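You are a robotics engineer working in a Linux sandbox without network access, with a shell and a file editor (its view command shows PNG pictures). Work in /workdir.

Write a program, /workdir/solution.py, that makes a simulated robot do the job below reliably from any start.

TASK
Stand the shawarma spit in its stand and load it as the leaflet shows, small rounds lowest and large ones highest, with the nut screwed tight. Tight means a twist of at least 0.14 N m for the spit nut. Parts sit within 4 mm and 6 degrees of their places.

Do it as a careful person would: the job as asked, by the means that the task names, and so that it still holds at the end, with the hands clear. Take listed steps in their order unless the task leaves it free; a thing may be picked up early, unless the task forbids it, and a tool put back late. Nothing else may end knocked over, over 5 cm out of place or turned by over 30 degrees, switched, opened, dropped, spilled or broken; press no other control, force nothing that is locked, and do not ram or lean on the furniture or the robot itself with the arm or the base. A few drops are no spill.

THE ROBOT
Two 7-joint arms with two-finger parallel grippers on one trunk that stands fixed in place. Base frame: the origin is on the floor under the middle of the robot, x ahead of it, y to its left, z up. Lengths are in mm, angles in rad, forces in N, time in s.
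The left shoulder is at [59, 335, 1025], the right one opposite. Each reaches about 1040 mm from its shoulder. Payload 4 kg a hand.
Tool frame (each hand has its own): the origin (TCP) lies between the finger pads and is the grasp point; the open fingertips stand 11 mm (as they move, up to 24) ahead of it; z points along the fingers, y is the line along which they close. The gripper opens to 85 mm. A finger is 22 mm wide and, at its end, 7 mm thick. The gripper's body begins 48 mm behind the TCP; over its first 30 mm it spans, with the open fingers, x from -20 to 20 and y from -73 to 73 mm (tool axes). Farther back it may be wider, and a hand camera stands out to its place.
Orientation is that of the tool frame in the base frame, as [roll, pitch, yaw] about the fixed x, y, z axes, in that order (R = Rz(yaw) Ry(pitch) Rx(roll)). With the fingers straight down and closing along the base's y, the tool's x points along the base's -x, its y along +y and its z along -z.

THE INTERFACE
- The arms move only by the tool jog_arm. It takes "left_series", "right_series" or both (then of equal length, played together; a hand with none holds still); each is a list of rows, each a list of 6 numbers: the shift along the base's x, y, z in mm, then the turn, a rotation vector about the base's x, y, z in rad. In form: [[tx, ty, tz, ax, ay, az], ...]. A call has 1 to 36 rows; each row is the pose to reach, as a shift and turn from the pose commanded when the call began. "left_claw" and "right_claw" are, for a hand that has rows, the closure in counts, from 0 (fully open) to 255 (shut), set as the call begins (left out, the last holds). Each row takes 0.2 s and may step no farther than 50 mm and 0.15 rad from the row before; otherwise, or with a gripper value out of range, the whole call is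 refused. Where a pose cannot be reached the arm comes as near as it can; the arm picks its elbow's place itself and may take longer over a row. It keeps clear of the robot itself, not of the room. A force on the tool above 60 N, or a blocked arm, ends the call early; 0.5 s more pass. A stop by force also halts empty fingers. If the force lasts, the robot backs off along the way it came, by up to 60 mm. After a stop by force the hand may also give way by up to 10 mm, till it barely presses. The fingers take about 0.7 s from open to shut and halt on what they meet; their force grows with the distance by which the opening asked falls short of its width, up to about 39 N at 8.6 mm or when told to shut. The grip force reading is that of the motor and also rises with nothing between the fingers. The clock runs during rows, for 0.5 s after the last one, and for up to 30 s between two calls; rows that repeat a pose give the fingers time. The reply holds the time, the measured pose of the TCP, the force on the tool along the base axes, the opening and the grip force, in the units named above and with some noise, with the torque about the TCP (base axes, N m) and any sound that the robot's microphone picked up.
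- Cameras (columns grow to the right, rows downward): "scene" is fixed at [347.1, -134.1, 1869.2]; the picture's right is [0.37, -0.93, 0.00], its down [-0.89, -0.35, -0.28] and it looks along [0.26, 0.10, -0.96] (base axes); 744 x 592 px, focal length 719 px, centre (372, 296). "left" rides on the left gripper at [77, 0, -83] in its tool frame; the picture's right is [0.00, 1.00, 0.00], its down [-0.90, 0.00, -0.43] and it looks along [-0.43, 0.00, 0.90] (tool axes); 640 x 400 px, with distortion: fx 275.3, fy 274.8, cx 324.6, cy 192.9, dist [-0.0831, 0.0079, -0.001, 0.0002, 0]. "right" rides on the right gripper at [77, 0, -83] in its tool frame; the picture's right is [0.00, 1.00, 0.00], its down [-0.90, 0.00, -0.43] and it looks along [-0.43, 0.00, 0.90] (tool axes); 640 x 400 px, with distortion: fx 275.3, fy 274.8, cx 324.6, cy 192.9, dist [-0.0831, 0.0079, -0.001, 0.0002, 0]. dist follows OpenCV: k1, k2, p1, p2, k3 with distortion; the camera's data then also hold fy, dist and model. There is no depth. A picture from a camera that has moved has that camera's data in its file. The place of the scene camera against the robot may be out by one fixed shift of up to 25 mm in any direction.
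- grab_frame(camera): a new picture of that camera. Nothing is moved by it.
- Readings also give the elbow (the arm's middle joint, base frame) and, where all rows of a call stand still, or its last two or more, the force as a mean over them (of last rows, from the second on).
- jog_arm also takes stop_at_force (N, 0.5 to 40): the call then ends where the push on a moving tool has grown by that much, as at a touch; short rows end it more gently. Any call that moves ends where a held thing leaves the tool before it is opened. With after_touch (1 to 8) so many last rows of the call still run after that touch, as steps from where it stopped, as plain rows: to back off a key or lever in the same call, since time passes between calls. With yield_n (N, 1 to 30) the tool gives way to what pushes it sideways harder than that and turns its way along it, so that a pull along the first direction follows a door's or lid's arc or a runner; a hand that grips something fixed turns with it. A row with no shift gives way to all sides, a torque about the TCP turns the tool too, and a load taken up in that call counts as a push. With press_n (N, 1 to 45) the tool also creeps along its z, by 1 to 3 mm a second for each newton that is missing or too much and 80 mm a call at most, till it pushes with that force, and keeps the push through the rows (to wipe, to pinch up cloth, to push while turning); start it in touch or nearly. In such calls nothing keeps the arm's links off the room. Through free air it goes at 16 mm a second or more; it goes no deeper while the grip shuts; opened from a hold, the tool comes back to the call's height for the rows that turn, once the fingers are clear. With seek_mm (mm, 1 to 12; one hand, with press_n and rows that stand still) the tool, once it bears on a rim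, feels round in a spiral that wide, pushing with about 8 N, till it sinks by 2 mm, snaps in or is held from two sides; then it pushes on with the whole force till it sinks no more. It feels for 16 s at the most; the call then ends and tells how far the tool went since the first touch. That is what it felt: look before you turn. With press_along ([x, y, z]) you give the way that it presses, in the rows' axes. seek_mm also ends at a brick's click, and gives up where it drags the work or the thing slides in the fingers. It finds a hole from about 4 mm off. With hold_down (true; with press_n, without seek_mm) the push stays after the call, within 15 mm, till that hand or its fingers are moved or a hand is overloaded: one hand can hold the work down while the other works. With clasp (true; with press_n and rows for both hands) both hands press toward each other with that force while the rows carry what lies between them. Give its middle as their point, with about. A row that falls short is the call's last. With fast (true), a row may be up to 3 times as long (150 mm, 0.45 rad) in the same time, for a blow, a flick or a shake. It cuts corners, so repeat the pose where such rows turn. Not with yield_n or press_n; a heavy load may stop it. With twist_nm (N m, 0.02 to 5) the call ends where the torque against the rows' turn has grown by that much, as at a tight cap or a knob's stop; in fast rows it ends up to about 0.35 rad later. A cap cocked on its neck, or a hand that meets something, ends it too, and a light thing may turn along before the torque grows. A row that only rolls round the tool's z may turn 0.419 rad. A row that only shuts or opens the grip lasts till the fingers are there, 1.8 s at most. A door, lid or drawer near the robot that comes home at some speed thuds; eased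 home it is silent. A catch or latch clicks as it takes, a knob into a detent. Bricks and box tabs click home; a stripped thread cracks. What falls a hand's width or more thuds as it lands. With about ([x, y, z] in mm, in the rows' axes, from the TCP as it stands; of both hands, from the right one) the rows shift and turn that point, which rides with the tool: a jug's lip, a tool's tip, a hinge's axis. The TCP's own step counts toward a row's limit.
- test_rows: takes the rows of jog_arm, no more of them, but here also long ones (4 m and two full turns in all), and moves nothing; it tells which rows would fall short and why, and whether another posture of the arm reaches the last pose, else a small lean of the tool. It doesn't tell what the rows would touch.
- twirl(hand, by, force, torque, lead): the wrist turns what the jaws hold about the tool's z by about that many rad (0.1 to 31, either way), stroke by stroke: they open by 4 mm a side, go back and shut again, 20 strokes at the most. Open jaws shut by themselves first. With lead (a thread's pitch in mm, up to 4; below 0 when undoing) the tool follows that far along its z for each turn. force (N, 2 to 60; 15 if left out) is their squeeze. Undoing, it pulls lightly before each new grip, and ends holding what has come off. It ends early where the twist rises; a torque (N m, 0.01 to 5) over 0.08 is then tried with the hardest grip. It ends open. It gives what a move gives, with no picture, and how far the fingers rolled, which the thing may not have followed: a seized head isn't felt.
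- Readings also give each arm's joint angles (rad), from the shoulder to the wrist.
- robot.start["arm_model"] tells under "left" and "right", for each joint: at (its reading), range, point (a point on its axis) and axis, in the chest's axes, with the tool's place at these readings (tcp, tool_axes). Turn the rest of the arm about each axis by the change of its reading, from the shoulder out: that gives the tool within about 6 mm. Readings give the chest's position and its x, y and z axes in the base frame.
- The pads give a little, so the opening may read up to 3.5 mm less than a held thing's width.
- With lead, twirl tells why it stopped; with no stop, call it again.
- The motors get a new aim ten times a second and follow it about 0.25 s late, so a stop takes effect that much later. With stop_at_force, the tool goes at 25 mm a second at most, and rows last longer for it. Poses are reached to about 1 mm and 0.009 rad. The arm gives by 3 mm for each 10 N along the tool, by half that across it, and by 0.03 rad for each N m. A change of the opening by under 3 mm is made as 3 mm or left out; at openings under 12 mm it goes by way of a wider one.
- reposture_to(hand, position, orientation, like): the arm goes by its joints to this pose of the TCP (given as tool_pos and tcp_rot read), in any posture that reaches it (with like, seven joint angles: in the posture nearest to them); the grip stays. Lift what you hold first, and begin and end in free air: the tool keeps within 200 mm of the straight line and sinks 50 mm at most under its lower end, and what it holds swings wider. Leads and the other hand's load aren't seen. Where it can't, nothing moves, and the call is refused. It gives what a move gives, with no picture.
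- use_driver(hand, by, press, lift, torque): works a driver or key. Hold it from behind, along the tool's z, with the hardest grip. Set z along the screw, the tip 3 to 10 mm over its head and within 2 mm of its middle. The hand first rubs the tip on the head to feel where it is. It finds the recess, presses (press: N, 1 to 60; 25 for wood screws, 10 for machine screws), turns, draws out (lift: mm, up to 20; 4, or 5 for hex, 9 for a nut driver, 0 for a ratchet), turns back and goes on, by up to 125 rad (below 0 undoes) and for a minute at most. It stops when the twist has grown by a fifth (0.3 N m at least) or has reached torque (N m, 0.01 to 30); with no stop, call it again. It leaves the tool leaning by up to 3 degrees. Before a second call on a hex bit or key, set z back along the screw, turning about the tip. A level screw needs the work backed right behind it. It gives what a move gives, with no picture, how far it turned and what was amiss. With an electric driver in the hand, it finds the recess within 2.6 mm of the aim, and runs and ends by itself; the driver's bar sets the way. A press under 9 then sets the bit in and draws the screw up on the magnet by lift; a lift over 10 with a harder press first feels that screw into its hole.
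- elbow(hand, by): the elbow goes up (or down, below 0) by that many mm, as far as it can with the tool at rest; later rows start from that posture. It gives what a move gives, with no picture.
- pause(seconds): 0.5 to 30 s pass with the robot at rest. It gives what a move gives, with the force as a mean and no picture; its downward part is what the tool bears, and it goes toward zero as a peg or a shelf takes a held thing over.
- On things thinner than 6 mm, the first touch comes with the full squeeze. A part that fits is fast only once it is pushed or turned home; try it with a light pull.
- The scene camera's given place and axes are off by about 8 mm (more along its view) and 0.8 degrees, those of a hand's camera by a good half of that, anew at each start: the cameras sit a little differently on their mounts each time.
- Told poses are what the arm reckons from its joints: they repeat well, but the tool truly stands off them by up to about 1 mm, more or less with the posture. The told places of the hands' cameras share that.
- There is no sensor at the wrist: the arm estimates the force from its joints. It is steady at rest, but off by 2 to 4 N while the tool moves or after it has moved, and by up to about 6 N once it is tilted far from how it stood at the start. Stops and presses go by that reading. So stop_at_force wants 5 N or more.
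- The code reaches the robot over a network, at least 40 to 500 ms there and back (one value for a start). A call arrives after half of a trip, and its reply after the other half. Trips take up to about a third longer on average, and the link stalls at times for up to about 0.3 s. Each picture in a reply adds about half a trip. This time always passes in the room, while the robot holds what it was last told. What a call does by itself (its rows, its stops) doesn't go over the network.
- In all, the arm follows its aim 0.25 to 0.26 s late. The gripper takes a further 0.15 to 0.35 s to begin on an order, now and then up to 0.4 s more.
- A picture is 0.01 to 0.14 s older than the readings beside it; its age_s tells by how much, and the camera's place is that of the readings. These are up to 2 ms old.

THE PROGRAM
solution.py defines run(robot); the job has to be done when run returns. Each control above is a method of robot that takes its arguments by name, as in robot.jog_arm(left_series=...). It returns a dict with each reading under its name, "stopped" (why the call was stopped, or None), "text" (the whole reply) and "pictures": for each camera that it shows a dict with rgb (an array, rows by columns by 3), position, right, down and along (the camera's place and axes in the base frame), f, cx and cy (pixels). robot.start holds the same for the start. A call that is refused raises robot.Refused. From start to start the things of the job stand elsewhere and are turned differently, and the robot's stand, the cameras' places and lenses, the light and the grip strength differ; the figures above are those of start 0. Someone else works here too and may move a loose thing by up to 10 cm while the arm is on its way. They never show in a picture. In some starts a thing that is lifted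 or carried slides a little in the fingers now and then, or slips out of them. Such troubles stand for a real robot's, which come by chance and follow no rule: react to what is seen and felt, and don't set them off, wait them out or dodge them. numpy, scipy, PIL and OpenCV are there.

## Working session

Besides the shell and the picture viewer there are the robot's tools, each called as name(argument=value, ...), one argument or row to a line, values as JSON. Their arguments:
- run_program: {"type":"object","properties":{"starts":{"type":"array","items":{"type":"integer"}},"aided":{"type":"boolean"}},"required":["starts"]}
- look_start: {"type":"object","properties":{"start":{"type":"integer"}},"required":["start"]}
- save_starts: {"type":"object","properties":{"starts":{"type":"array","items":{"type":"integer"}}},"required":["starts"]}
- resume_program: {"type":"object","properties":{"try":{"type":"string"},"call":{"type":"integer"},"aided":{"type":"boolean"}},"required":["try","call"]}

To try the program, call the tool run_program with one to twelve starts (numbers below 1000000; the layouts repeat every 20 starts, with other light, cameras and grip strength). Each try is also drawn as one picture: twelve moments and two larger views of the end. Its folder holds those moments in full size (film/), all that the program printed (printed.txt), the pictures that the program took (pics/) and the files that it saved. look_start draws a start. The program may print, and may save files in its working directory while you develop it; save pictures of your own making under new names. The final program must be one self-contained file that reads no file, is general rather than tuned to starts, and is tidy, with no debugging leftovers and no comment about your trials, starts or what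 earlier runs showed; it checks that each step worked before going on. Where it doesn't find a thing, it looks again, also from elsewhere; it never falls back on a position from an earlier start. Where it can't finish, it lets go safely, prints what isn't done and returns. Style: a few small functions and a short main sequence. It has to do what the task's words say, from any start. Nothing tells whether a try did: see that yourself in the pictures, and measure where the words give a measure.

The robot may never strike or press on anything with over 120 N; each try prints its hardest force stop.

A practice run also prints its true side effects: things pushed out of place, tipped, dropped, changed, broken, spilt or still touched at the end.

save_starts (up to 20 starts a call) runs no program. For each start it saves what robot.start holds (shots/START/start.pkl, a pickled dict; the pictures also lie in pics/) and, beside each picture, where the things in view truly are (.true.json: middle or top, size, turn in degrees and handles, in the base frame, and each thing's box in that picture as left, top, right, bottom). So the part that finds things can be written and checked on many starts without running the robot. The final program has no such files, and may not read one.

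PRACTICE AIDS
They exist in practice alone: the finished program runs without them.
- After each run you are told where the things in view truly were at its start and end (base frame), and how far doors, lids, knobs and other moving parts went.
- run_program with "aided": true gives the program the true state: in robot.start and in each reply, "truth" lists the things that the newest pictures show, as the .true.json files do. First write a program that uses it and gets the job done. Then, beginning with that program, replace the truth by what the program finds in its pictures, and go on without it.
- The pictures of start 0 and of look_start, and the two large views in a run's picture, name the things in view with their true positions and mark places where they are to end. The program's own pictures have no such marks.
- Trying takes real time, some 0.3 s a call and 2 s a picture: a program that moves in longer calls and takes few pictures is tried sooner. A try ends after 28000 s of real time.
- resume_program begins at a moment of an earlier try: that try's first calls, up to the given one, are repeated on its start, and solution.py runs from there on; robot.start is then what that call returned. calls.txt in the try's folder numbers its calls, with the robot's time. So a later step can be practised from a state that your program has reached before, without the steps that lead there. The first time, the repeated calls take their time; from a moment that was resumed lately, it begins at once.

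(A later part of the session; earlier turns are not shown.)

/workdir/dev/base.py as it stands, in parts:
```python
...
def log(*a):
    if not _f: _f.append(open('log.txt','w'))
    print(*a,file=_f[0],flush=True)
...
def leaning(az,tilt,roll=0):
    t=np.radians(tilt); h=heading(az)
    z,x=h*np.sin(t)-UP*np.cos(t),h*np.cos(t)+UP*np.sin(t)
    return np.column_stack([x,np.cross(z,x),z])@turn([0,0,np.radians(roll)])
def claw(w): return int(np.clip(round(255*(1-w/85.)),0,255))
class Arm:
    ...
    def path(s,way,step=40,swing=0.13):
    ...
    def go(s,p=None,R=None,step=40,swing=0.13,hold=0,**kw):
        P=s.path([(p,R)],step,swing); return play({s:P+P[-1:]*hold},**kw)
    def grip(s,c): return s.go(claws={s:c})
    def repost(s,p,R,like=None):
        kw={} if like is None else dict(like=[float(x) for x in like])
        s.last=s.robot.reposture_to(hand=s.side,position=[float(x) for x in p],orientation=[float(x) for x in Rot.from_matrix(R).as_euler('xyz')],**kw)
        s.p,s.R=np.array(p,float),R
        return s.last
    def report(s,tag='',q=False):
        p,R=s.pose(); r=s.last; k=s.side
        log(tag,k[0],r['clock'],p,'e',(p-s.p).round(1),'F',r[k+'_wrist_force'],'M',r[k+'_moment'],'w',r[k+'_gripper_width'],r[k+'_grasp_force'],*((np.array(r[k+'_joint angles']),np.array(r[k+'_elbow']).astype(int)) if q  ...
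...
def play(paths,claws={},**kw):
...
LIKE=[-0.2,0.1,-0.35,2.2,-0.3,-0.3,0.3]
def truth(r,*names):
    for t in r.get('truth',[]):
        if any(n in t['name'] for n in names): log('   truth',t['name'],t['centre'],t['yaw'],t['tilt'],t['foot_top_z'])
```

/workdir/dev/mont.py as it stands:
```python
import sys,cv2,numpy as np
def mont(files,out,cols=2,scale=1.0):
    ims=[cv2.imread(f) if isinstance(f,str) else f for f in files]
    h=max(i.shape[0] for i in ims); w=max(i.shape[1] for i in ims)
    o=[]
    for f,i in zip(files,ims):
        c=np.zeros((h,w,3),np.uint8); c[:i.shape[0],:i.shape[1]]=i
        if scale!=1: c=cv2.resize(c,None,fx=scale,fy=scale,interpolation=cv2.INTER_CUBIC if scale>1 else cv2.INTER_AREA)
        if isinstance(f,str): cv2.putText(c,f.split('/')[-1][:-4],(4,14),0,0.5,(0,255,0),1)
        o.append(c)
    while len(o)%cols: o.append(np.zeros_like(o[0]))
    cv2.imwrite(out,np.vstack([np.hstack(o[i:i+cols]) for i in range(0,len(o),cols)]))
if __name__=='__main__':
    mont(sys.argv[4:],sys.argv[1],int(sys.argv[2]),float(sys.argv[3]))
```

```bash
cd /workdir; cat runs/005*/log.txt; ls runs/005*/pics | grep png | tr '\n' ' '
```

```text
grip l 32.5 [618.8 172.6 854.8] e [-0.3 -0.2  0.2] F [1.8, 0.8, 1.4] M [0.06, 0.52, -0.02] w 9.5 38.3
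over l 36.5 [683.8   2.5 899.4] e [-0.3 -0.3 -0.2] F [0.8, 0.1, -1.1] M [-0.04, 0.38, 0.14] w 9.5 38.6 [ 0.45  0.73 -0.09  1.83 -0.26 -0.4   0.24] [ 314  212 1339]
   truth shawarma spit [689.0, -1.0, 922.0] -90.0 0 [791.0, 1053.0]
STOPPED stopped in row 11 (left hand): the force on the tool changed by as much as was asked; the 
in l 40.1 [684.3   2.7 854.9] e [0. 0. 0.] F [0.4, 0.5, 2.5] M [0.06, 0.58, 0.09] w 9.5 39.1
   truth shawarma spit [690.0, -1.0, 877.0] -90.0 0 [746.0, 1008.0]
in l 42.8 [686.    1.6 854.6] e [ 1.7 -1.1 19.7] F [-5.8, 4.0, 23.9] M [0.12, 0.51, 0.06] w 9.5 38.8
   truth shawarma spit [693.0, -2.0, 877.0] -90.0 2 [746.0, 1009.0]
pull l 44.5 [686.    1.6 854.6] e [ 1.7 -1.1 17.7] F [-4.2, 3.3, 21.5] M [0.1, 0.44, 0.07] w 9.5 38.6
pull l 45.8 [686.    1.5 854.6] e [ 1.7 -1.2 15.7] F [-3.0, 2.8, 18.9] M [0.05, 0.39, 0.04] w 9.5 38.8
pull l 47.0 [686.1   1.5 854.6] e [ 1.8 -1.2 13.7] F [-2.1, 2.2, 16.4] M [0.04, 0.34, 0.05] w 9.5 38.7
STOPPED stopped in row 6 (left hand): the force on the tool changed by as much as was asked; the c
in l 48.9 [686.3   1.6 853.5] e [0. 0. 0.] F [1.9, 1.0, 0.4] M [-0.01, 0.37, -0.06] w 9.5 38.6
side l 50.0 [686.2   1.2 853.5] e [0.7 1.4 0. ] F [1.5, 1.9, 0.4] M [0.12, 0.33, 0.03] w 9.5 38.8
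side l 51.0 [686.1   0.7 853.6] e [1.5 2.7 0.1] F [2.3, 4.1, 0.4] M [0.08, 0.34, -0.03] w 9.5 38.5
side l 52.0 [686.4   1.7 853.5] e [-0.7 -1.7  0. ] F [-0.7, -1.5, -0.3] M [-0.08, 0.5, 0.1] w 9.5 38.0
side l 53.2 [686.4   2.7 853.4] e [-1.6 -2.5 -0.1] F [-2.4, -3.9, -0.3] M [-0.22, 0.29, 0.23] w 9.5 38.7
   truth shawarma spit [690.0, 0.0, 877.0] -90.0 0 [746.0, 1008.0]
watch l 61.5 [ 660.1   16.5 1107.9] e [0.7 0.2 0.7] F [0.2, 1.2, 1.7] M [-0.14, 0.33, -0.15] w 84.8 0.2 [ 0.58  0.59  0.23  0.95 -0.17  1.19  0.1 ] [ 259  205 1374]
foot r 65.1 [ 681.2 -194.2  831.6] e [-0.9 -0.2 -0.4] F [-2.2, -0.9, 0.6] M [0.02, -0.03, -0.08] w 13.3 0.0 [ 0.26  0.88 -0.15  2.09 -0.46 -0.93  0.21] [ 374 -253 1293]
at r 68.5 [ 725.3 -194.4  806.8] e [-0.1 -0.4 -0.2] F [-5.8, 1.2, 0.6] M [-0.3, -0.22, -0.35] w 13.3 0.0
grip r 70.4 [ 725.3 -194.4  807.2] e [-0.1 -0.4  0.2] F [-5.6, 1.1, 0.6] M [-0.3, -0.21, -0.37] w 6.0 38.7
over r 77.5 [ 654.1  -18.1 1018.7] e [-0.6  0.7 -0.3] F [-1.6, 0.0, -0.1] M [0.02, 0.19, -0.66] w 6.0 38.6 [-0.18  1.12 -1.02  2.13  0.04 -1.35 -0.7 ] [ 430 -406 1211]
   truth shawarma spit [690.0, 0.0, 877.0] -90.0 0 [746.0, 1008.0]
   truth foot plate [689.0, 1.0, 1019.0] 88.0 180 [1016.0, 1023.0]
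on r 81.0 [654.1 -19.1 973.8] e [-0.6 -0.3 -0.2] F [-3.9, -0.9, 2.5] M [-0.2, 0.65, -0.62] w 6.0 38.2
down r 86.9 [654.1 -19.1 849.6] e [-0.6 -0.3 -0.4] F [-3.1, -0.4, 1.2] M [-0.13, 0.5, -0.53] w 6.0 38.3 [-0.1   1.51 -0.78  2.    0.37 -1.52 -0.74] [ 477 -381 1056]
open r 89.3 [654.2 -19.3 849.6] e [-0.5 -0.5 -0.4] F [-2.9, -0.5, 1.8] M [-0.09, 0.45, -0.5] w 85.2 0.3
out r 91.1 [619.2 -38.3 850.1] e [-0.2 -0.7  0.1] F [-3.2, -0.4, 1.5] M [0.03, 0.43, -0.82] w 85.2 0.0
   truth shawarma spit [690.0, 0.0, 877.0] -90.0 0 [746.0, 1008.0]
   truth foot plate [690.0, 0.0, 783.0] 86.0 180 [780.0, 786.0]
small r 98.5 [ 680.1 -285.8  834.6] e [-0.2  0.2 -0.4] F [-3.7, 0.5, 1.0] M [-0.15, 0.03, -0.31] w 21.2 0.1 [ 0.01  0.87 -0.16  2.16 -0.2  -0.95  0.17] [ 380 -332 1297]
at r 101.8 [ 723.6 -286.1  810.3] e [-0.  -0.1  0.3] F [-3.3, -0.2, 2.2] M [-0.22, 0.19, -0.29] w 21.2 0.2
grip r 103.9 [ 723.3 -286.1  810.2] e [-0.3 -0.1  0.2] F [-3.2, -0.1, 2.2] M [-0.22, 0.2, -0.31] w 11.2 38.9
over r 111.2 [ 652.5  -19.7 1022.6] e [-0.4  0.  -0.4] F [-3.5, 0.1, 0.9] M [-0.14, 0.27, -0.63] w 10.9 38.8 [-0.19  1.13 -1.04  2.14  0.03 -1.35 -0.68] [ 429 -411 1211]
   truth shawarma spit [690.0, 0.0, 877.0] -90.0 0 [746.0, 1008.0]
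   truth small chicken round [760.0, 286.0, 789.0] 90.0 90 [746.0, 832.0]
   truth small chicken round [690.0, 0.0, 1024.0] 88.0 179 [1016.0, 1031.0]
on r 114.7 [652.2 -20.4 978. ] e [-0.7 -0.7  0. ] F [-4.2, 0.2, 0.9] M [-0.06, 0.37, -0.61] w 10.9 39.3
down r 120.8 [652.5 -19.8 849.3] e [-0.4 -0.1 -0.7] F [-2.3, -0.4, 1.7] M [-0.08, 0.47, -0.52] w 10.9 38.9 [-0.11  1.52 -0.79  2.    0.37 -1.53 -0.72] [ 477 -383 1052]
open r 122.9 [652.6 -19.9 849.7] e [-0.3 -0.2 -0.3] F [-2.1, -0.5, 1.8] M [-0.1, 0.49, -0.48] w 29.6 0.3
out r 124.7 [617.3 -39.4 849.8] e [-0.3 -0.9 -0.2] F [-3.7, 1.8, 1.6] M [0.03, 0.3, -0.97] w 29.6 0.1
   truth shawarma spit [690.0, 0.0, 877.0] -90.0 0 [746.0, 1008.0]
   truth small chicken round [760.0, 286.0, 789.0] 90.0 90 [746.0, 832.0]
   truth small chicken round [689.0, -1.0, 792.0] 85.0 180 [785.0, 799.0]
watch r 137.4 [ 659.2  -17.3 1107.6] e [-0.2 -1.   0.4] F [-3.1, -0.8, 1.3] M [0.03, -0.22, -0.26] w 29.6 0.0 [ 0.13  0.7  -0.84  0.94  0.63  1.25 -0.3 ] [ 325 -304 1351]
small l 140.1 [680.7 285.9 834.6] e [ 0.4 -0.1 -0.4] F [1.1, -0.5, 1.8] M [0.0, 0.53, 0.21] w 21.6 0.1 [ 0.65  1.    0.77  2.18 -2.92  0.94  2.39] [ 347  117 1247]
at l 143.4 [724.  285.9 810.3] e [ 0.4 -0.1  0.3] F [0.3, -0.9, 1.9] M [0.05, 0.53, 0.25] w 21.6 0.0
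grip l 145.3 [724.1 285.9 810.6] e [ 0.5 -0.1  0.6] F [1.1, -0.3, 0.8] M [0.1, 0.33, 0.15] w 10.9 38.7
STOPPED reach
over l 155.2 [ 652.9   27.5 1033.1] e [0. 0. 0.] F [0.6, 0.7, -1.7] M [0.06, 0.44, -0.09] w 10.4 39.1 [ 1.25  1.21  1.31  2.2  -3.05  1.38  0.42] [ 196  -42 1169] left hand out of reach, approached as far as the arm can: row 22 (row 22: joint 5 at its end (1 is at the shoulder); short by 8.0 mm and 0.017 rad)
   truth shawarma spit [690.0, 0.0, 877.0] -90.0 0 [746.0, 1008.0]
   truth small chicken round [690.0, 7.0, 1032.0] -88.0 1 [1024.0, 1040.0]
   truth small chicken round [689.0, -1.0, 792.0] 85.0 180 [785.0, 799.0]
STOPPED reach
on l 158.1 [ 654.    29.3 1019.6] e [0. 0. 0.] F [2.1, -1.3, -1.3] M [0.05, 0.33, 0.01] w 10.4 39.1 left hand out of reach, approached as far as the arm can: row 4 (row 4: joint 5 at its end (1 is at the shoulder); short by 7.0 mm and 0.017 rad)
STOPPED stopped in row 6 (left hand): the force on the tool changed by as much as was asked; the c
down l 161.2 [ 654.1   28.1 1011.3] e [0. 0. 0.] F [1.2, -0.5, 1.1] M [0.27, 0.6, 0.03] w 9.5 38.9 [ 0.35  0.82 -0.11  2.16 -3.05  1.43  1.63] [ 351  230 1312]
open l 163.2 [ 654.1   28.  1011.1] e [ 0.  -0.1 -0.2] F [1.3, -0.8, 1.5] M [0.26, 0.6, 0.03] w 30.4 0.1
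out l 165.1 [ 619.2   47.2 1011.2] e [ 0.4  0.3 -0.1] F [1.7, -1.2, 1.5] M [0.28, 0.58, 0.16] w 30.4 0.0 heard: thud
   truth shawarma spit [690.0, 0.0, 877.0] -90.0 0 [746.0, 1008.0]
   truth small chicken round [741.0, 84.0, 761.0] -25.0 157 [737.0, 785.0]
   truth small chicken round [691.0, -1.0, 792.0] 89.0 180 [785.0, 799.0]
fat l 172.3 [676.1 194.2 842.3] e [ 0.1  0.2 -0.2] F [2.6, 0.2, 2.2] M [0.16, 0.57, 0.05] w 21.2 0.0 [ 1.06  1.16  1.06  2.13 -2.9   0.77  1.98] [ 256   -4 1187]
at l 175.6 [719.8 194.1 816.8] e [ 0.5  0.1 -0.7] F [0.9, 0.0, 0.4] M [-0.04, 0.35, 0.17] w 21.2 0.1
grip l 177.5 [719.6 194.  817. ] e [ 0.3  0.  -0.5] F [0.7, 0.0, 0.4] M [-0.04, 0.36, 0.16] w 10.4 38.9
STOPPED reach
over l 185.8 [ 648.7   27.8 1031.9] e [0. 0. 0.] F [2.5, -1.4, -0.8] M [0.2, 0.51, 0.11] w 9.5 38.6 [ 1.29  1.36  1.46  2.21 -3.06  1.38  0.21] [ 182  -64 1107] left hand out of reach, approached as far as the arm can: row 22 (row 22: joint 5 at its end (1 is at the shoulder); short by 7.0 mm and 0.017 rad)
   truth shawarma spit [690.0, 0.0, 877.0] -90.0 0 [746.0, 1008.0]
   truth fat round [690.0, 7.0, 1031.0] -88.0 1 [1023.0, 1039.0]
   truth fat round [760.0, -332.0, 794.0] 90.0 90 [746.0, 842.0]
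STOPPED reach
on l 188.2 [ 648.7   29.8 1021.8] e [0. 0. 0.] F [2.6, -1.1, 2.0] M [0.11, 0.94, 0.06] w 9.5 38.5 left hand out of reach, approached as far as the arm can: row 3 (row 3: joint 5 at its end (1 is at the shoulder); short by 5.0 mm and 0.017 rad)
STOPPED reach
down l 190.0 [ 649.9   31.4 1013.1] e [0. 0. 0.] F [2.5, -0.1, 5.3] M [0.08, 0.62, 0.01] w 9.2 39.2 [ 0.85  0.84  0.58  2.2  -3.06  1.4   1.14] [ 274   97 1302] left hand out of reach, approached as far as the arm can: row 4 (row 4: joint 5 at its end (1 is at the shoulder); short by 6.0 mm and 0.017 rad)
open l 192.6 [ 649.8   31.5 1013.3] e [-0.1  0.1  0.2] F [2.0, -0.2, 1.1] M [0.14, 0.6, -0.09] w 29.9 0.1 heard: thud
out l 194.4 [ 614.4   49.6 1008.4] e [-0.2 -0.6 -4.7] F [2.5, -0.7, 0.7] M [0.08, 0.61, -0.06] w 29.9 0.0
   truth shawarma spit [690.0, 0.0, 877.0] -90.0 0 [746.0, 1008.0]
   truth fat round [767.0, 85.0, 766.0] -41.0 158 [740.0, 792.0]
   truth fat round [760.0, -332.0, 794.0] 90.0 90 [746.0, 842.0]
medium l 201.6 [671.4 239.9 844.6] e [-0.3 -0.1 -5.4] F [1.6, -1.0, 2.1] M [0.02, 0.63, 0.25] w 20.7 0.1 [ 1.06  1.32  1.28  2.19 -2.71  0.97  1.7 ] [ 269  -21 1122]
at l 204.9 [714.6 239.5 819.7] e [-0.4 -0.5 -5.3] F [1.1, -0.1, 0.7] M [0.0, 0.4, -0.02] w 20.7 0.1
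grip l 207.0 [714.5 239.3 820.2] e [-0.5 -0.7 -4.8] F [1.1, -0.1, 0.9] M [0.01, 0.4, -0.02] w 11.6 38.8
STOPPED reach
over l 214.2 [ 643.1   41.6 1027. ] e [0. 0. 0.] F [2.6, 0.4, -1.2] M [0.15, 0.49, -0.25] w 11.2 39.2 [ 1.05  0.93  0.91  2.24 -3.06  1.4   0.87] [ 234   39 1274] left hand out of reach, approached as far as the arm can: row 22 (row 22: joint 5 at its end (1 is at the shoulder); short by 18.0 mm and 0.0 rad)
   truth shawarma spit [690.0, 0.0, 877.0] -90.0 0 [746.0, 1008.0]
   truth medium chicken round [689.0, 22.0, 1026.0] -88.0 1 [1017.0, 1034.0]
   truth medium chicken round [760.0, -148.0, 799.0] 180.0 90 [746.0, 852.0]
   truth medium chicken round [760.0, -378.0, 799.0] 180.0 90 [746.0, 852.0]
STOPPED reach
on l 216.7 [ 643.7   42.3 1015. ] e [0. 0. 0.] F [0.9, 1.1, -1.3] M [0.05, 0.52, -0.05] w 11.2 39.1 left hand out of reach, approached as far as the arm can: row 3 (row 3: joint 5 at its end (1 is at the shoulder); short by 4.0 mm and 0.0 rad)
STOPPED stopped in row 5 (left hand): the force on the tool changed by as much as was asked; the c
down l 218.8 [ 645.1   42.8 1011.1] e [0. 0. 0.] F [1.5, -1.3, 0.3] M [-0.06, 0.72, 0.18] w 10.9 38.6 [ 0.42  0.81  0.    2.21 -3.07  1.48  1.56] [ 341  209 1313]
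open l 220.7 [ 645.1   42.6 1011.4] e [ 0.  -0.2  0.3] F [1.2, -1.4, 0.8] M [-0.01, 0.68, 0.2] w 30.4 0.1 heard: thud
out l 222.5 [ 610.4   61.5 1011. ] e [ 0.6 -0.1 -0.1] F [2.1, -1.5, 0.0] M [0.11, 0.47, 0.15] w 30.4 0.1
   truth shawarma spit [690.0, 0.0, 877.0] -90.0 0 [746.0, 1008.0]
   truth medium chicken round [731.0, 85.0, 779.0] -45.0 168 [757.0, 800.0]
   truth medium chicken round [760.0, -148.0, 799.0] 180.0 90 [746.0, 852.0]
   truth medium chicken round [760.0, -378.0, 799.0] 180.0 90 [746.0, 852.0]
000_left.png 000_right.png 000_scene.png 013_right.png 016_right.png 018_right.png 033_left.png 036_left.png 038_right.png 041_right.png 046_left.png 047_right.png 051_right.png 054_right.png 058_right.png 061_right.png 066_left.png 067_right.png 071_right.png 074_right.png 081_left.png 083_left.png 089_right.png 090_left.png 093_left.png 097_left.png 100_left.png 103_left.png 108_right.png 109_left.png 112_left.png 115_left.png 119_left.png 121_left.png 126_right.png 127_left.png 130_left.png 133_left.png 136_right.png 
```

```bash
cd /workdir; P=runs/005_start0/pics; python3 dev/mont.py v/a.png 3 0.8 $P/{033_left,036_left,038_right,041_right,046_left,047_right,051_right,054_right,061_right,066_left,067_right,074_right}.png
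```

```text
(no output)
```

View /workdir/v/a.png

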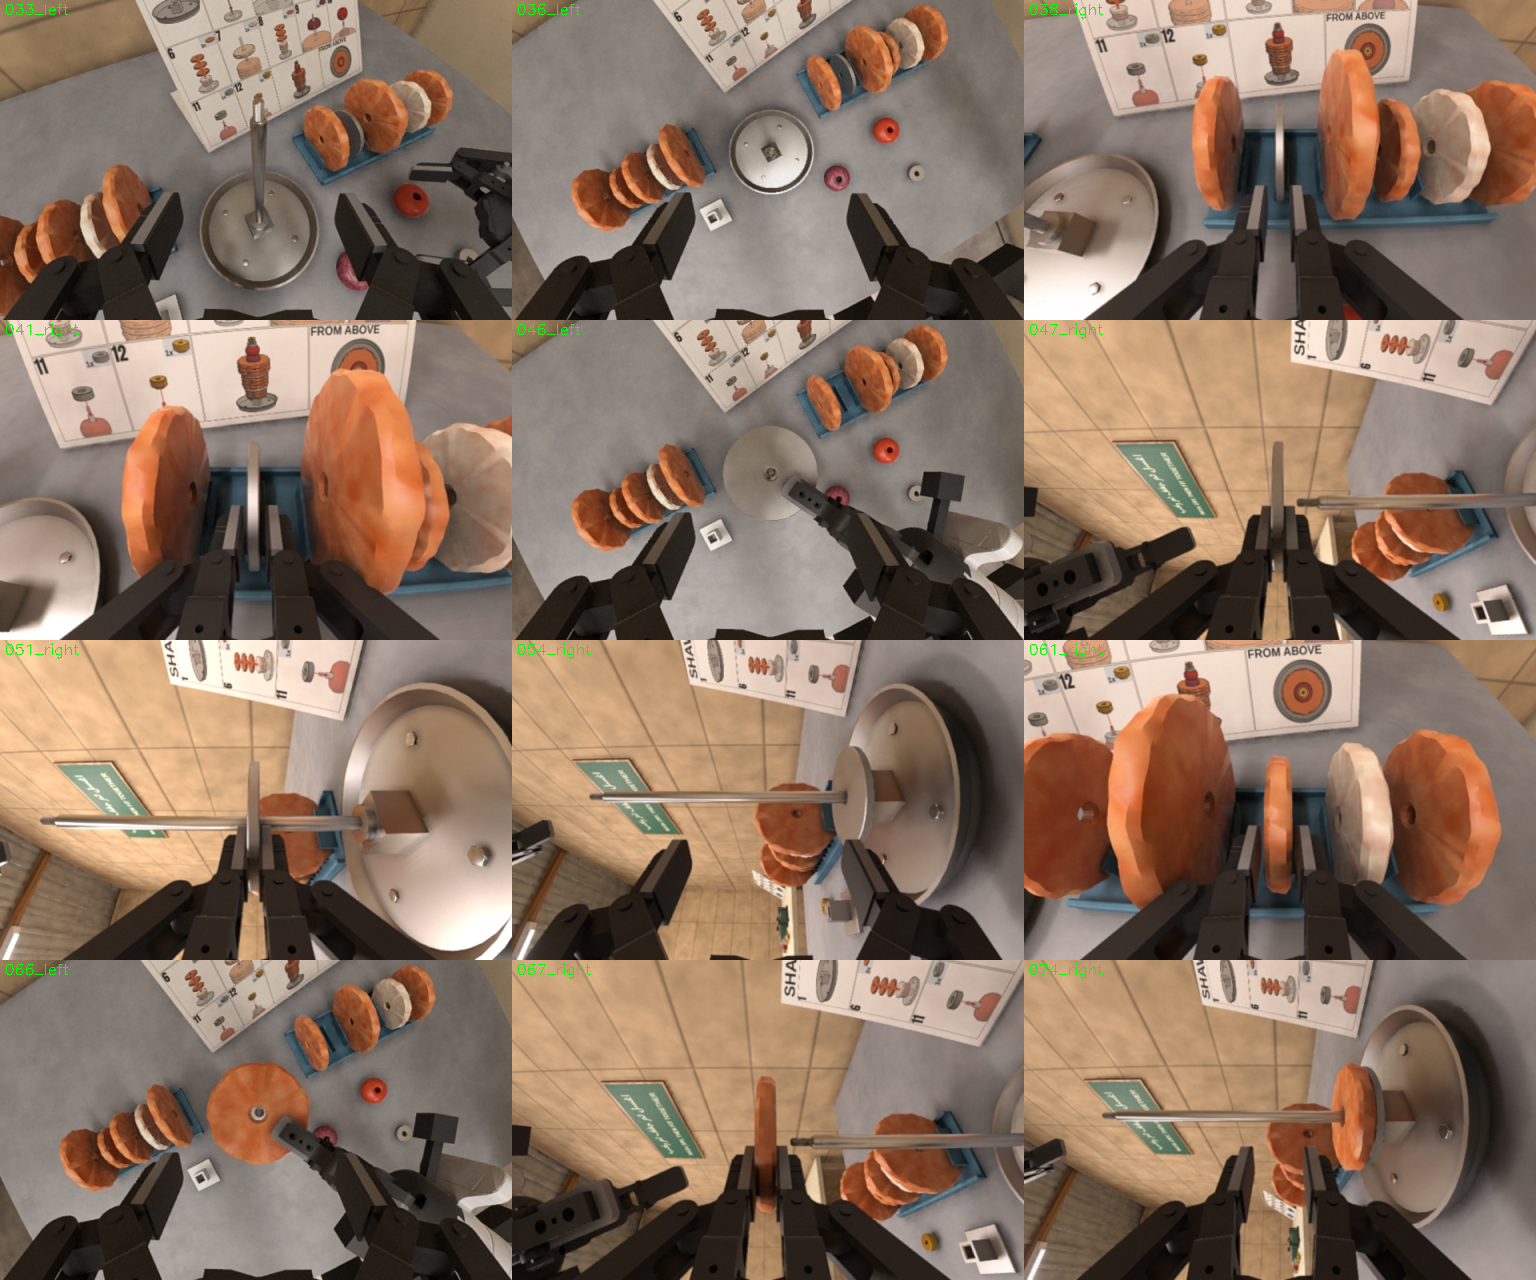

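```bash
cd /workdir; ls . dev runs; P=runs/005_start0/pics; python3 - <<'EOF'
import cv2,numpy as np
P='runs/005_start0/pics/'
def c(n,x0,y0,w=130,k=3.9): return cv2.resize(cv2.imread(P+n+'.png')[y0:y0+w,x0:x0+w],(507,507),interpolation=cv2.INTER_CUBIC)
a=[c('036_left',284,150,80),c('046_left',259,127),c('066_left',252,120,144),c('089_right',250,120,150),c('108_right',245,112,160),c('047_right',300,170)]
cv2.imwrite('v/a.png',np.vstack([np.hstack(a[:3]),np.hstack(a[3:])]))
EOF
```

```text
.:
dev
pics
runs
shots
solution.py
start0
v

dev:
base.py
cam.py
e1.py
e2.py
e3.py
e4.py
kin.py
mont.py
t1.py
t2.py
t3.py
t4.py
t5.py
t6.py
util.py
vis.py

runs:
002_start0
003_start0
003_start18
004_start0
005_start0
```

View /workdir/v/a.png

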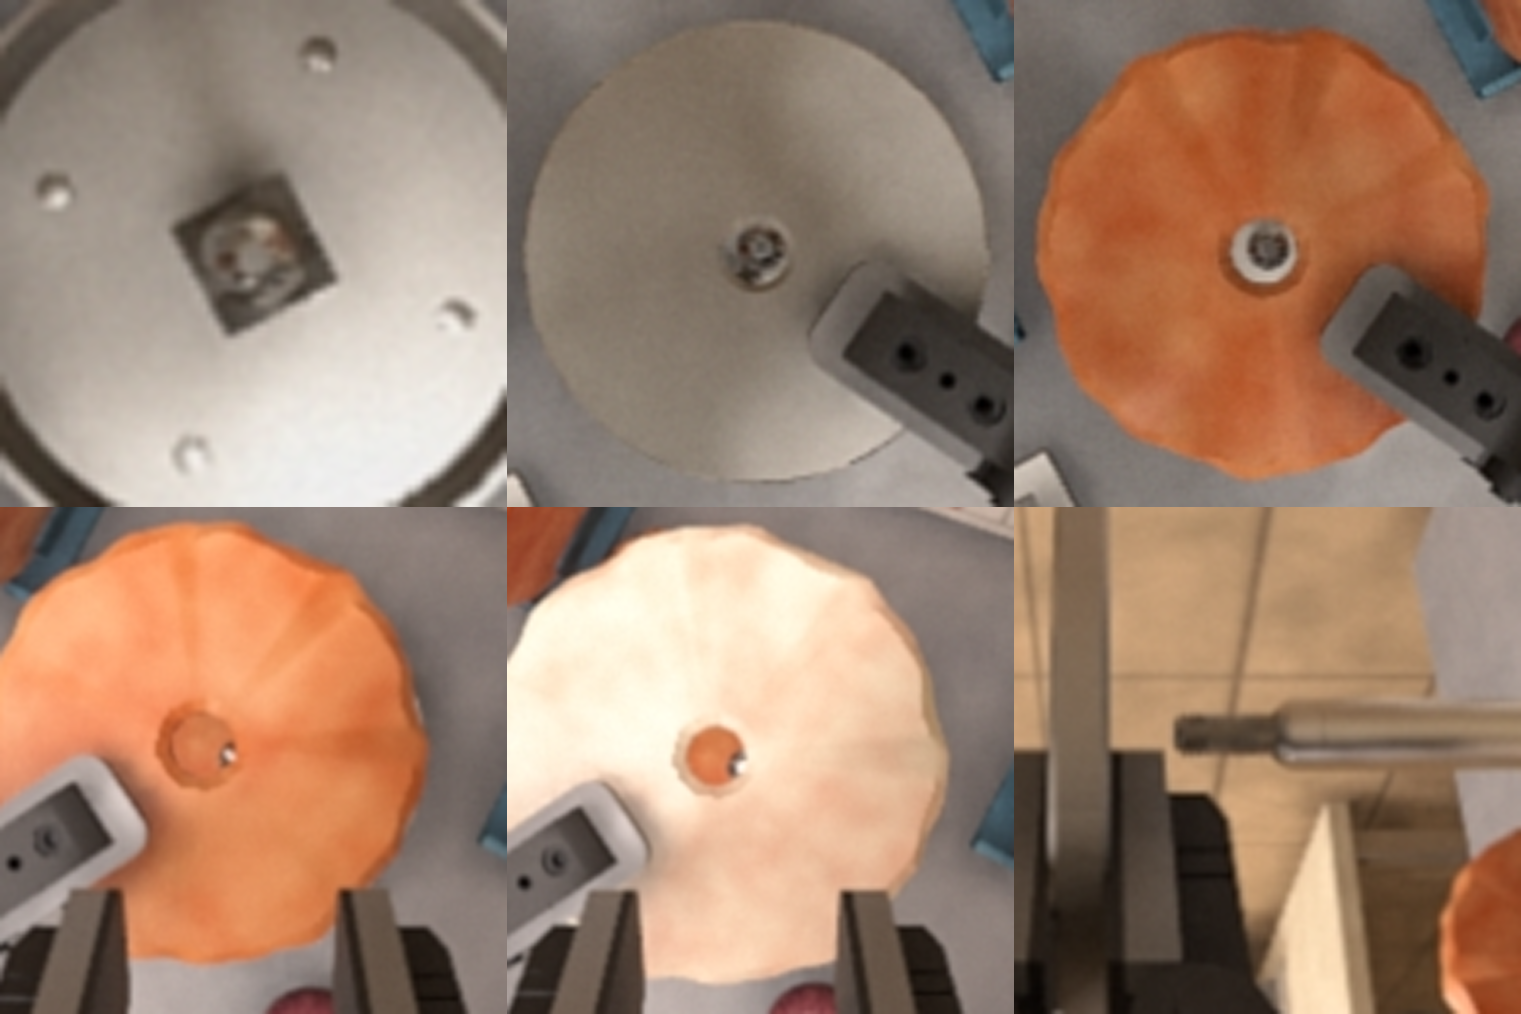

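```bash
cd /workdir; cat > dev/e5.py <<'EOF'
def run(robot):
    L,R=Arm(robot,'left'),Arm(robot,'right'); both=(L,R)
    hard=robot.start['left_tool_pos'][0]>470
    T={t['name']:np.array(t['centre']) for t in robot.start['truth']}
    home=lambda a:([580,a.sg*270,1080],leaning(-a.sg*15,65))
    play({a:a.path([([380,a.sg*330,1150],None)]) for a in both})
    a=R; a.repost(*home(a),LIKE)
    def squeeze(nm,ws):
        out=[]
        for w in ws:
            r=a.grip(claw(w)); out.append((w,r['right_gripper_width'],r['right_grasp_force']))
        log(nm,out)
    for y,r,t,nm in [(-286,43,14,'small'),(-332,48,14,'fat'),(-378,53,14,'medium'),(-240,63,14,'large')]:
        c=np.array([760,y,746+r]); Q=leaning(0,60); s=r-1
        play({a:a.path([(c-Q[:,2]*(s+50)+[0,0,30],Q),(c-Q[:,2]*(s+50),Q)])},claws={a:claw(t+7)})
        a.go(c-Q[:,2]*s,step=10)
        squeeze(nm,[0] if hard else {'small':[13],'fat':[11],'medium':[9],'large':[7]}[nm])
        a.go(hold=6); a.report()
        a.grip(claw(t+7)); a.go(c-Q[:,2]*(s+50),step=15)
    a.go(a.p+[0,0,60])
    for nm,d,h in (('cored tomato',53,34),('onion half',54,20)):
        c=T[nm]; Q=leaning(20,35); p=np.r_[c[:2],743 if h<30 else 748]-Q@[-11,0,21]
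        play({a:a.path([(p+[0,0,120],Q),(p+[0,0,60],Q)])},claws={a:claw(72)}); robot.grab_frame(camera='right')
        a.go(p,step=10); a.report(nm,1)
        squeeze(nm,[0] if hard else [d+3,d-1])
        robot.grab_frame(camera='right')
        a.go(p+[0,0,15],step=5); truth(robot.grab_frame(camera='right'),nm); a.go(p,step=5); a.report()
        a.grip(claw(72)); a.go(p+[0,0,120])
EOF
cat dev/base.py dev/e5.py > solution.py; sed -n 12,34p runs/005_start0/calls.txt | tr '\n' ';'
```

```text
12 42.8 s jog_arm;13 43.2 s grab_frame;14 44.5 s jog_arm;15 45.8 s jog_arm;16 47.0 s jog_arm;17 48.9 s jog_arm;18 50.0 s jog_arm;19 51.0 s jog_arm;20 52.0 s jog_arm;21 53.2 s jog_arm;22 54.2 s jog_arm;23 56.3 s jog_arm;24 58.0 s jog_arm;25 58.4 s grab_frame;26 61.5 s jog_arm;27 61.9 s grab_frame;28 65.1 s jog_arm;29 65.5 s grab_frame;30 68.5 s jog_arm;31 68.8 s grab_frame;32 70.4 s jog_arm;33 72.0 s jog_arm;34 77.5 s jog_arm;
```

run_program(
  starts=[0,3],
  aided=true,
)

```text
start 0: the program ran to its end; ended at 86 s after 47 calls; force stops 0; side effects: spit fat broken; spit tomato broken; picture: runs/006_start0/film.png
truly, at the start (base frame, mm): shawarma spit middle [625.0, 170.0, 877.0], turned -90.0 degrees; foot plate middle [760.0, -194.0, 787.0], turned 90.0 degrees; small chicken round middle [760.0, 286.0, 789.0], turned 90.0 degrees; small chicken round middle [760.0, -286.0, 789.0], turned 90.0 degrees; fat round middle [760.0, 194.0, 794.0], turned 90.0 degrees; medium chicken round middle [760.0, 240.0, 799.0], turned 180.0 degrees; medium chicken round middle [760.0, -148.0, 799.0], turned 180.0 degrees; medium chicken round middle [760.0, -378.0, 799.0], turned 180.0 degrees; fat round middle [760.0, -332.0, 794.0], turned 90.0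 degrees; large chicken round middle [760.0, 332.0, 809.0], turned 90.0 degrees; large chicken round middle [760.0, 148.0, 809.0], turned 90.0 degrees; large chicken round middle [760.0, -240.0, 809.0], turned 90.0 degrees; onion half middle [574.0, -99.0, 750.0], turned -108.0 degrees; cored tomato middle [618.0, -237.0, 757.0], turned -105.0 degrees; top collar middle [501.0, -261.0, 746.0], turned -92.0 degrees; spit nut middle [649.0, 280.0, 747.0], turned -127.0 degrees
truly, at the end (base frame, mm): shawarma spit middle [625.0, 170.0, 877.0], turned -90.0 degrees; foot plate middle [760.0, -194.0, 787.0], turned 90.0 degrees; small chicken round middle [760.0, 286.0, 789.0], turned 90.0 degrees; small chicken round middle [760.0, -286.0, 789.0], turned -90.0 degrees; fat round middle [760.0, 194.0, 794.0], turned 90.0 degrees; medium chicken round middle [760.0, 240.0, 799.0], turned 180.0 degrees; medium chicken round middle [760.0, -148.0, 799.0], turned 180.0 degrees; medium chicken round middle [760.0, -378.0, 799.0], turned -130.0 degrees; fat round middle [760.0, -332.0, 794.0], turned 90.0 degrees; large chicken round middle [760.0, 332.0, 809.0], turned 90.0 degrees; large chicken round middle [760.0, 148.0, 809.0], turned 90.0 degrees; large chicken round middle [761.0, -241.0, 809.0], turned 90.0 degrees; onion half middle [575.0, -99.0, 750.0], turned -106.0 degrees; cored tomato middle [619.0, -236.0, 757.0], turned -104.0 degrees; top collar middle [501.0, -261.0, 746.0], turned -92.0 degrees; spit nut middle [649.0, 280.0, 747.0], turned -127.0 degrees

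start 3: the program ran to its end; ended at 77 s after 49 calls; force stops 0; side effects: none; picture: runs/006_start3/film.png
truly, at the start (base frame, mm): shawarma spit middle [625.0, 170.0, 877.0], turned -90.0 degrees; foot plate middle [760.0, -194.0, 787.0], turned 90.0 degrees; small chicken round middle [760.0, 286.0, 789.0], turned 90.0 degrees; small chicken round middle [760.0, -286.0, 789.0], turned 90.0 degrees; fat round middle [760.0, 194.0, 794.0], turned 90.0 degrees; medium chicken round middle [760.0, 240.0, 799.0], turned 180.0 degrees; medium chicken round middle [760.0, -148.0, 799.0], turned 180.0 degrees; medium chicken round middle [760.0, -378.0, 799.0], turned 180.0 degrees; fat round middle [760.0, -332.0, 794.0], turned 90.0 degrees; large chicken round middle [760.0, 332.0, 809.0], turned 90.0 degrees; large chicken round middle [760.0, 148.0, 809.0], turned 90.0 degrees; large chicken round middle [760.0, -240.0, 809.0], turned 90.0 degrees; onion half middle [567.0, -82.0, 750.0], turned -55.0 degrees; cored tomato middle [551.0, -217.0, 757.0], turned -99.0 degrees; top collar middle [569.0, -339.0, 746.0], turned -123.0 degrees; spit nut middle [579.0, 285.0, 747.0], turned -61.0 degrees
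truly, at the end (base frame, mm): shawarma spit middle [625.0, 170.0, 877.0], turned -90.0 degrees; foot plate middle [760.0, -194.0, 787.0], turned 90.0 degrees; small chicken round middle [760.0, 286.0, 789.0], turned 90.0 degrees; small chicken round middle [760.0, -286.0, 789.0], turned 89.0 degrees; fat round middle [760.0, 194.0, 794.0], turned 90.0 degrees; medium chicken round middle [760.0, 240.0, 799.0], turned 180.0 degrees; medium chicken round middle [760.0, -148.0, 799.0], turned 180.0 degrees; medium chicken round middle [760.0, -378.0, 799.0], turned 180.0 degrees; fat round middle [760.0, -332.0, 794.0], turned -90.0 degrees; large chicken round middle [760.0, 332.0, 809.0], turned 90.0 degrees; large chicken round middle [760.0, 148.0, 809.0], turned 90.0 degrees; large chicken round middle [761.0, -241.0, 809.0], turned -90.0 degrees; onion half middle [567.0, -83.0, 750.0], turned -55.0 degrees; cored tomato middle [552.0, -217.0, 757.0], turned -100.0 degrees; top collar middle [569.0, -339.0, 746.0], turned -123.0 degrees; spit nut middle [579.0, 285.0, 747.0], turned -61.0 degrees
```

```bash
cd /workdir; cat runs/006*/log.txt
```

```text
small [(0, 11.2, 38.8)]
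 r 21.5 [ 723.6 -286.2  809.7] e [-0.  -0.2 -0.3] F [-2.9, 0.6, 0.4] M [-0.24, -0.17, -0.46] w 10.9 39.2
fat [(0, 9.5, 38.5)]
 r 31.6 [ 719.  -332.   817.3] e [-0.3  0.  -0.2] F [-5.2, 2.6, 1.7] M [-0.24, -0.13, -0.65] w 8.3 38.9
medium [(0, 10.9, 38.4)]
 r 41.5 [ 714.8 -378.2  824.9] e [-0.2 -0.2 -0.1] F [-4.2, 0.8, 3.2] M [-0.14, 0.11, -0.49] w 10.4 38.0
large [(0, 12.8, 39.4)]
 r 52.2 [ 705.8 -239.9  840.4] e [-0.5  0.1  0.4] F [-4.7, -0.2, 1.6] M [-0.12, -0.16, -0.38] w 12.8 39.0
cored tomato r 61.8 [ 614.9 -237.9  771.7] e [-0.2  0.1  0.2] F [-2.7, 0.1, 2.2] M [-0.03, -0.08, -0.31] w 72.1 0.0 [-0.16  0.81 -0.33  2.05 -0.14 -0.28  0.5 ] [ 360 -382 1314]
cored tomato [(0, 44.9, 31.8)]
   truth cored tomato [619.0, -236.0, 771.0] -104.0 0 [754.0, 788.0]
 r 67.8 [ 615.4 -237.5  772.7] e [0.3 0.5 1.2] F [-3.4, -1.1, 5.3] M [0.02, -0.04, -0.1] w 44.4 30.6
onion half r 77.0 [ 571.2 -100.1  766.6] e [ 0.1 -0.1  0.1] F [-3.7, 0.5, 1.1] M [-0.13, -0.09, -0.43] w 72.4 0.0 [ 0.41  0.79 -0.06  2.08 -0.27 -0.35  0.2 ] [ 335 -215 1321]
onion half [(0, 51.7, 38.5)]
   truth onion half [575.0, -99.0, 764.0] -107.0 0 [754.0, 774.0]
 r 82.9 [ 571.9 -100.   767.3] e [0.8 0.  0.8] F [-3.2, -0.6, 2.7] M [-0.04, -0.25, -0.21] w 51.7 38.2
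small [(13, 13.7, 3.0)]
 r 20.9 [ 723.7 -285.9  809.9] e [ 0.1  0.1 -0.1] F [-1.1, -1.4, 1.0] M [0.1, -0.06, 0.29] w 13.7 2.9
fat [(11, 13.3, 10.0)]
 r 29.7 [ 719.2 -332.4  817.5] e [-0.1 -0.4  0. ] F [-1.2, 0.1, -0.1] M [0.11, -0.32, 0.05] w 13.3 10.7
medium [(9, 13.3, 20.1)]
 r 38.6 [ 715.1 -377.8  825.2] e [0.1 0.2 0.2] F [-0.3, 0.8, -0.9] M [0.01, -0.18, 0.0] w 13.3 20.0
large [(7, 12.9, 34.8)]
 r 48.8 [ 706.7 -240.1  840.4] e [ 0.4 -0.1  0.4] F [1.2, 0.5, -0.2] M [-0.03, -0.04, 0.1] w 12.9 35.2
cored tomato r 56.8 [ 547.9 -217.7  771.1] e [-0.2  0.3 -0.4] F [-0.7, -0.2, 1.8] M [0.07, -0.16, 0.1] w 72.2 0.1 [-0.1   0.78 -0.34  2.26 -0.18 -0.47  0.46] [ 352 -364 1326]
cored tomato [(56, 56.2, 0.1), (52, 52.3, 2.0)]
   truth cored tomato [552.0, -217.0, 771.0] -100.0 0 [754.0, 788.0]
 r 62.2 [ 548.3 -218.2  772.1] e [ 0.2 -0.2  0.6] F [0.0, -0.1, -0.4] M [0.15, -0.28, 0.03] w 52.3 2.1
onion half r 68.6 [564.  -82.4 766.7] e [-0.1  0.6  0.2] F [0.1, -1.2, 0.8] M [0.18, -0.03, 0.31] w 72.5 0.1 [ 0.45  0.79 -0.08  2.07 -0.4  -0.35  0.28] [ 332 -205 1320]
onion half [(57, 57.7, 0.0), (53, 54.2, 6.1)]
   truth onion half [567.0, -82.0, 765.0] -55.0 0 [755.0, 775.0]
 r 73.9 [564.1 -82.1 766.7] e [-0.   0.9  0.2] F [0.5, -0.9, 0.6] M [0.2, -0.09, 0.35] w 55.0 6.8
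```

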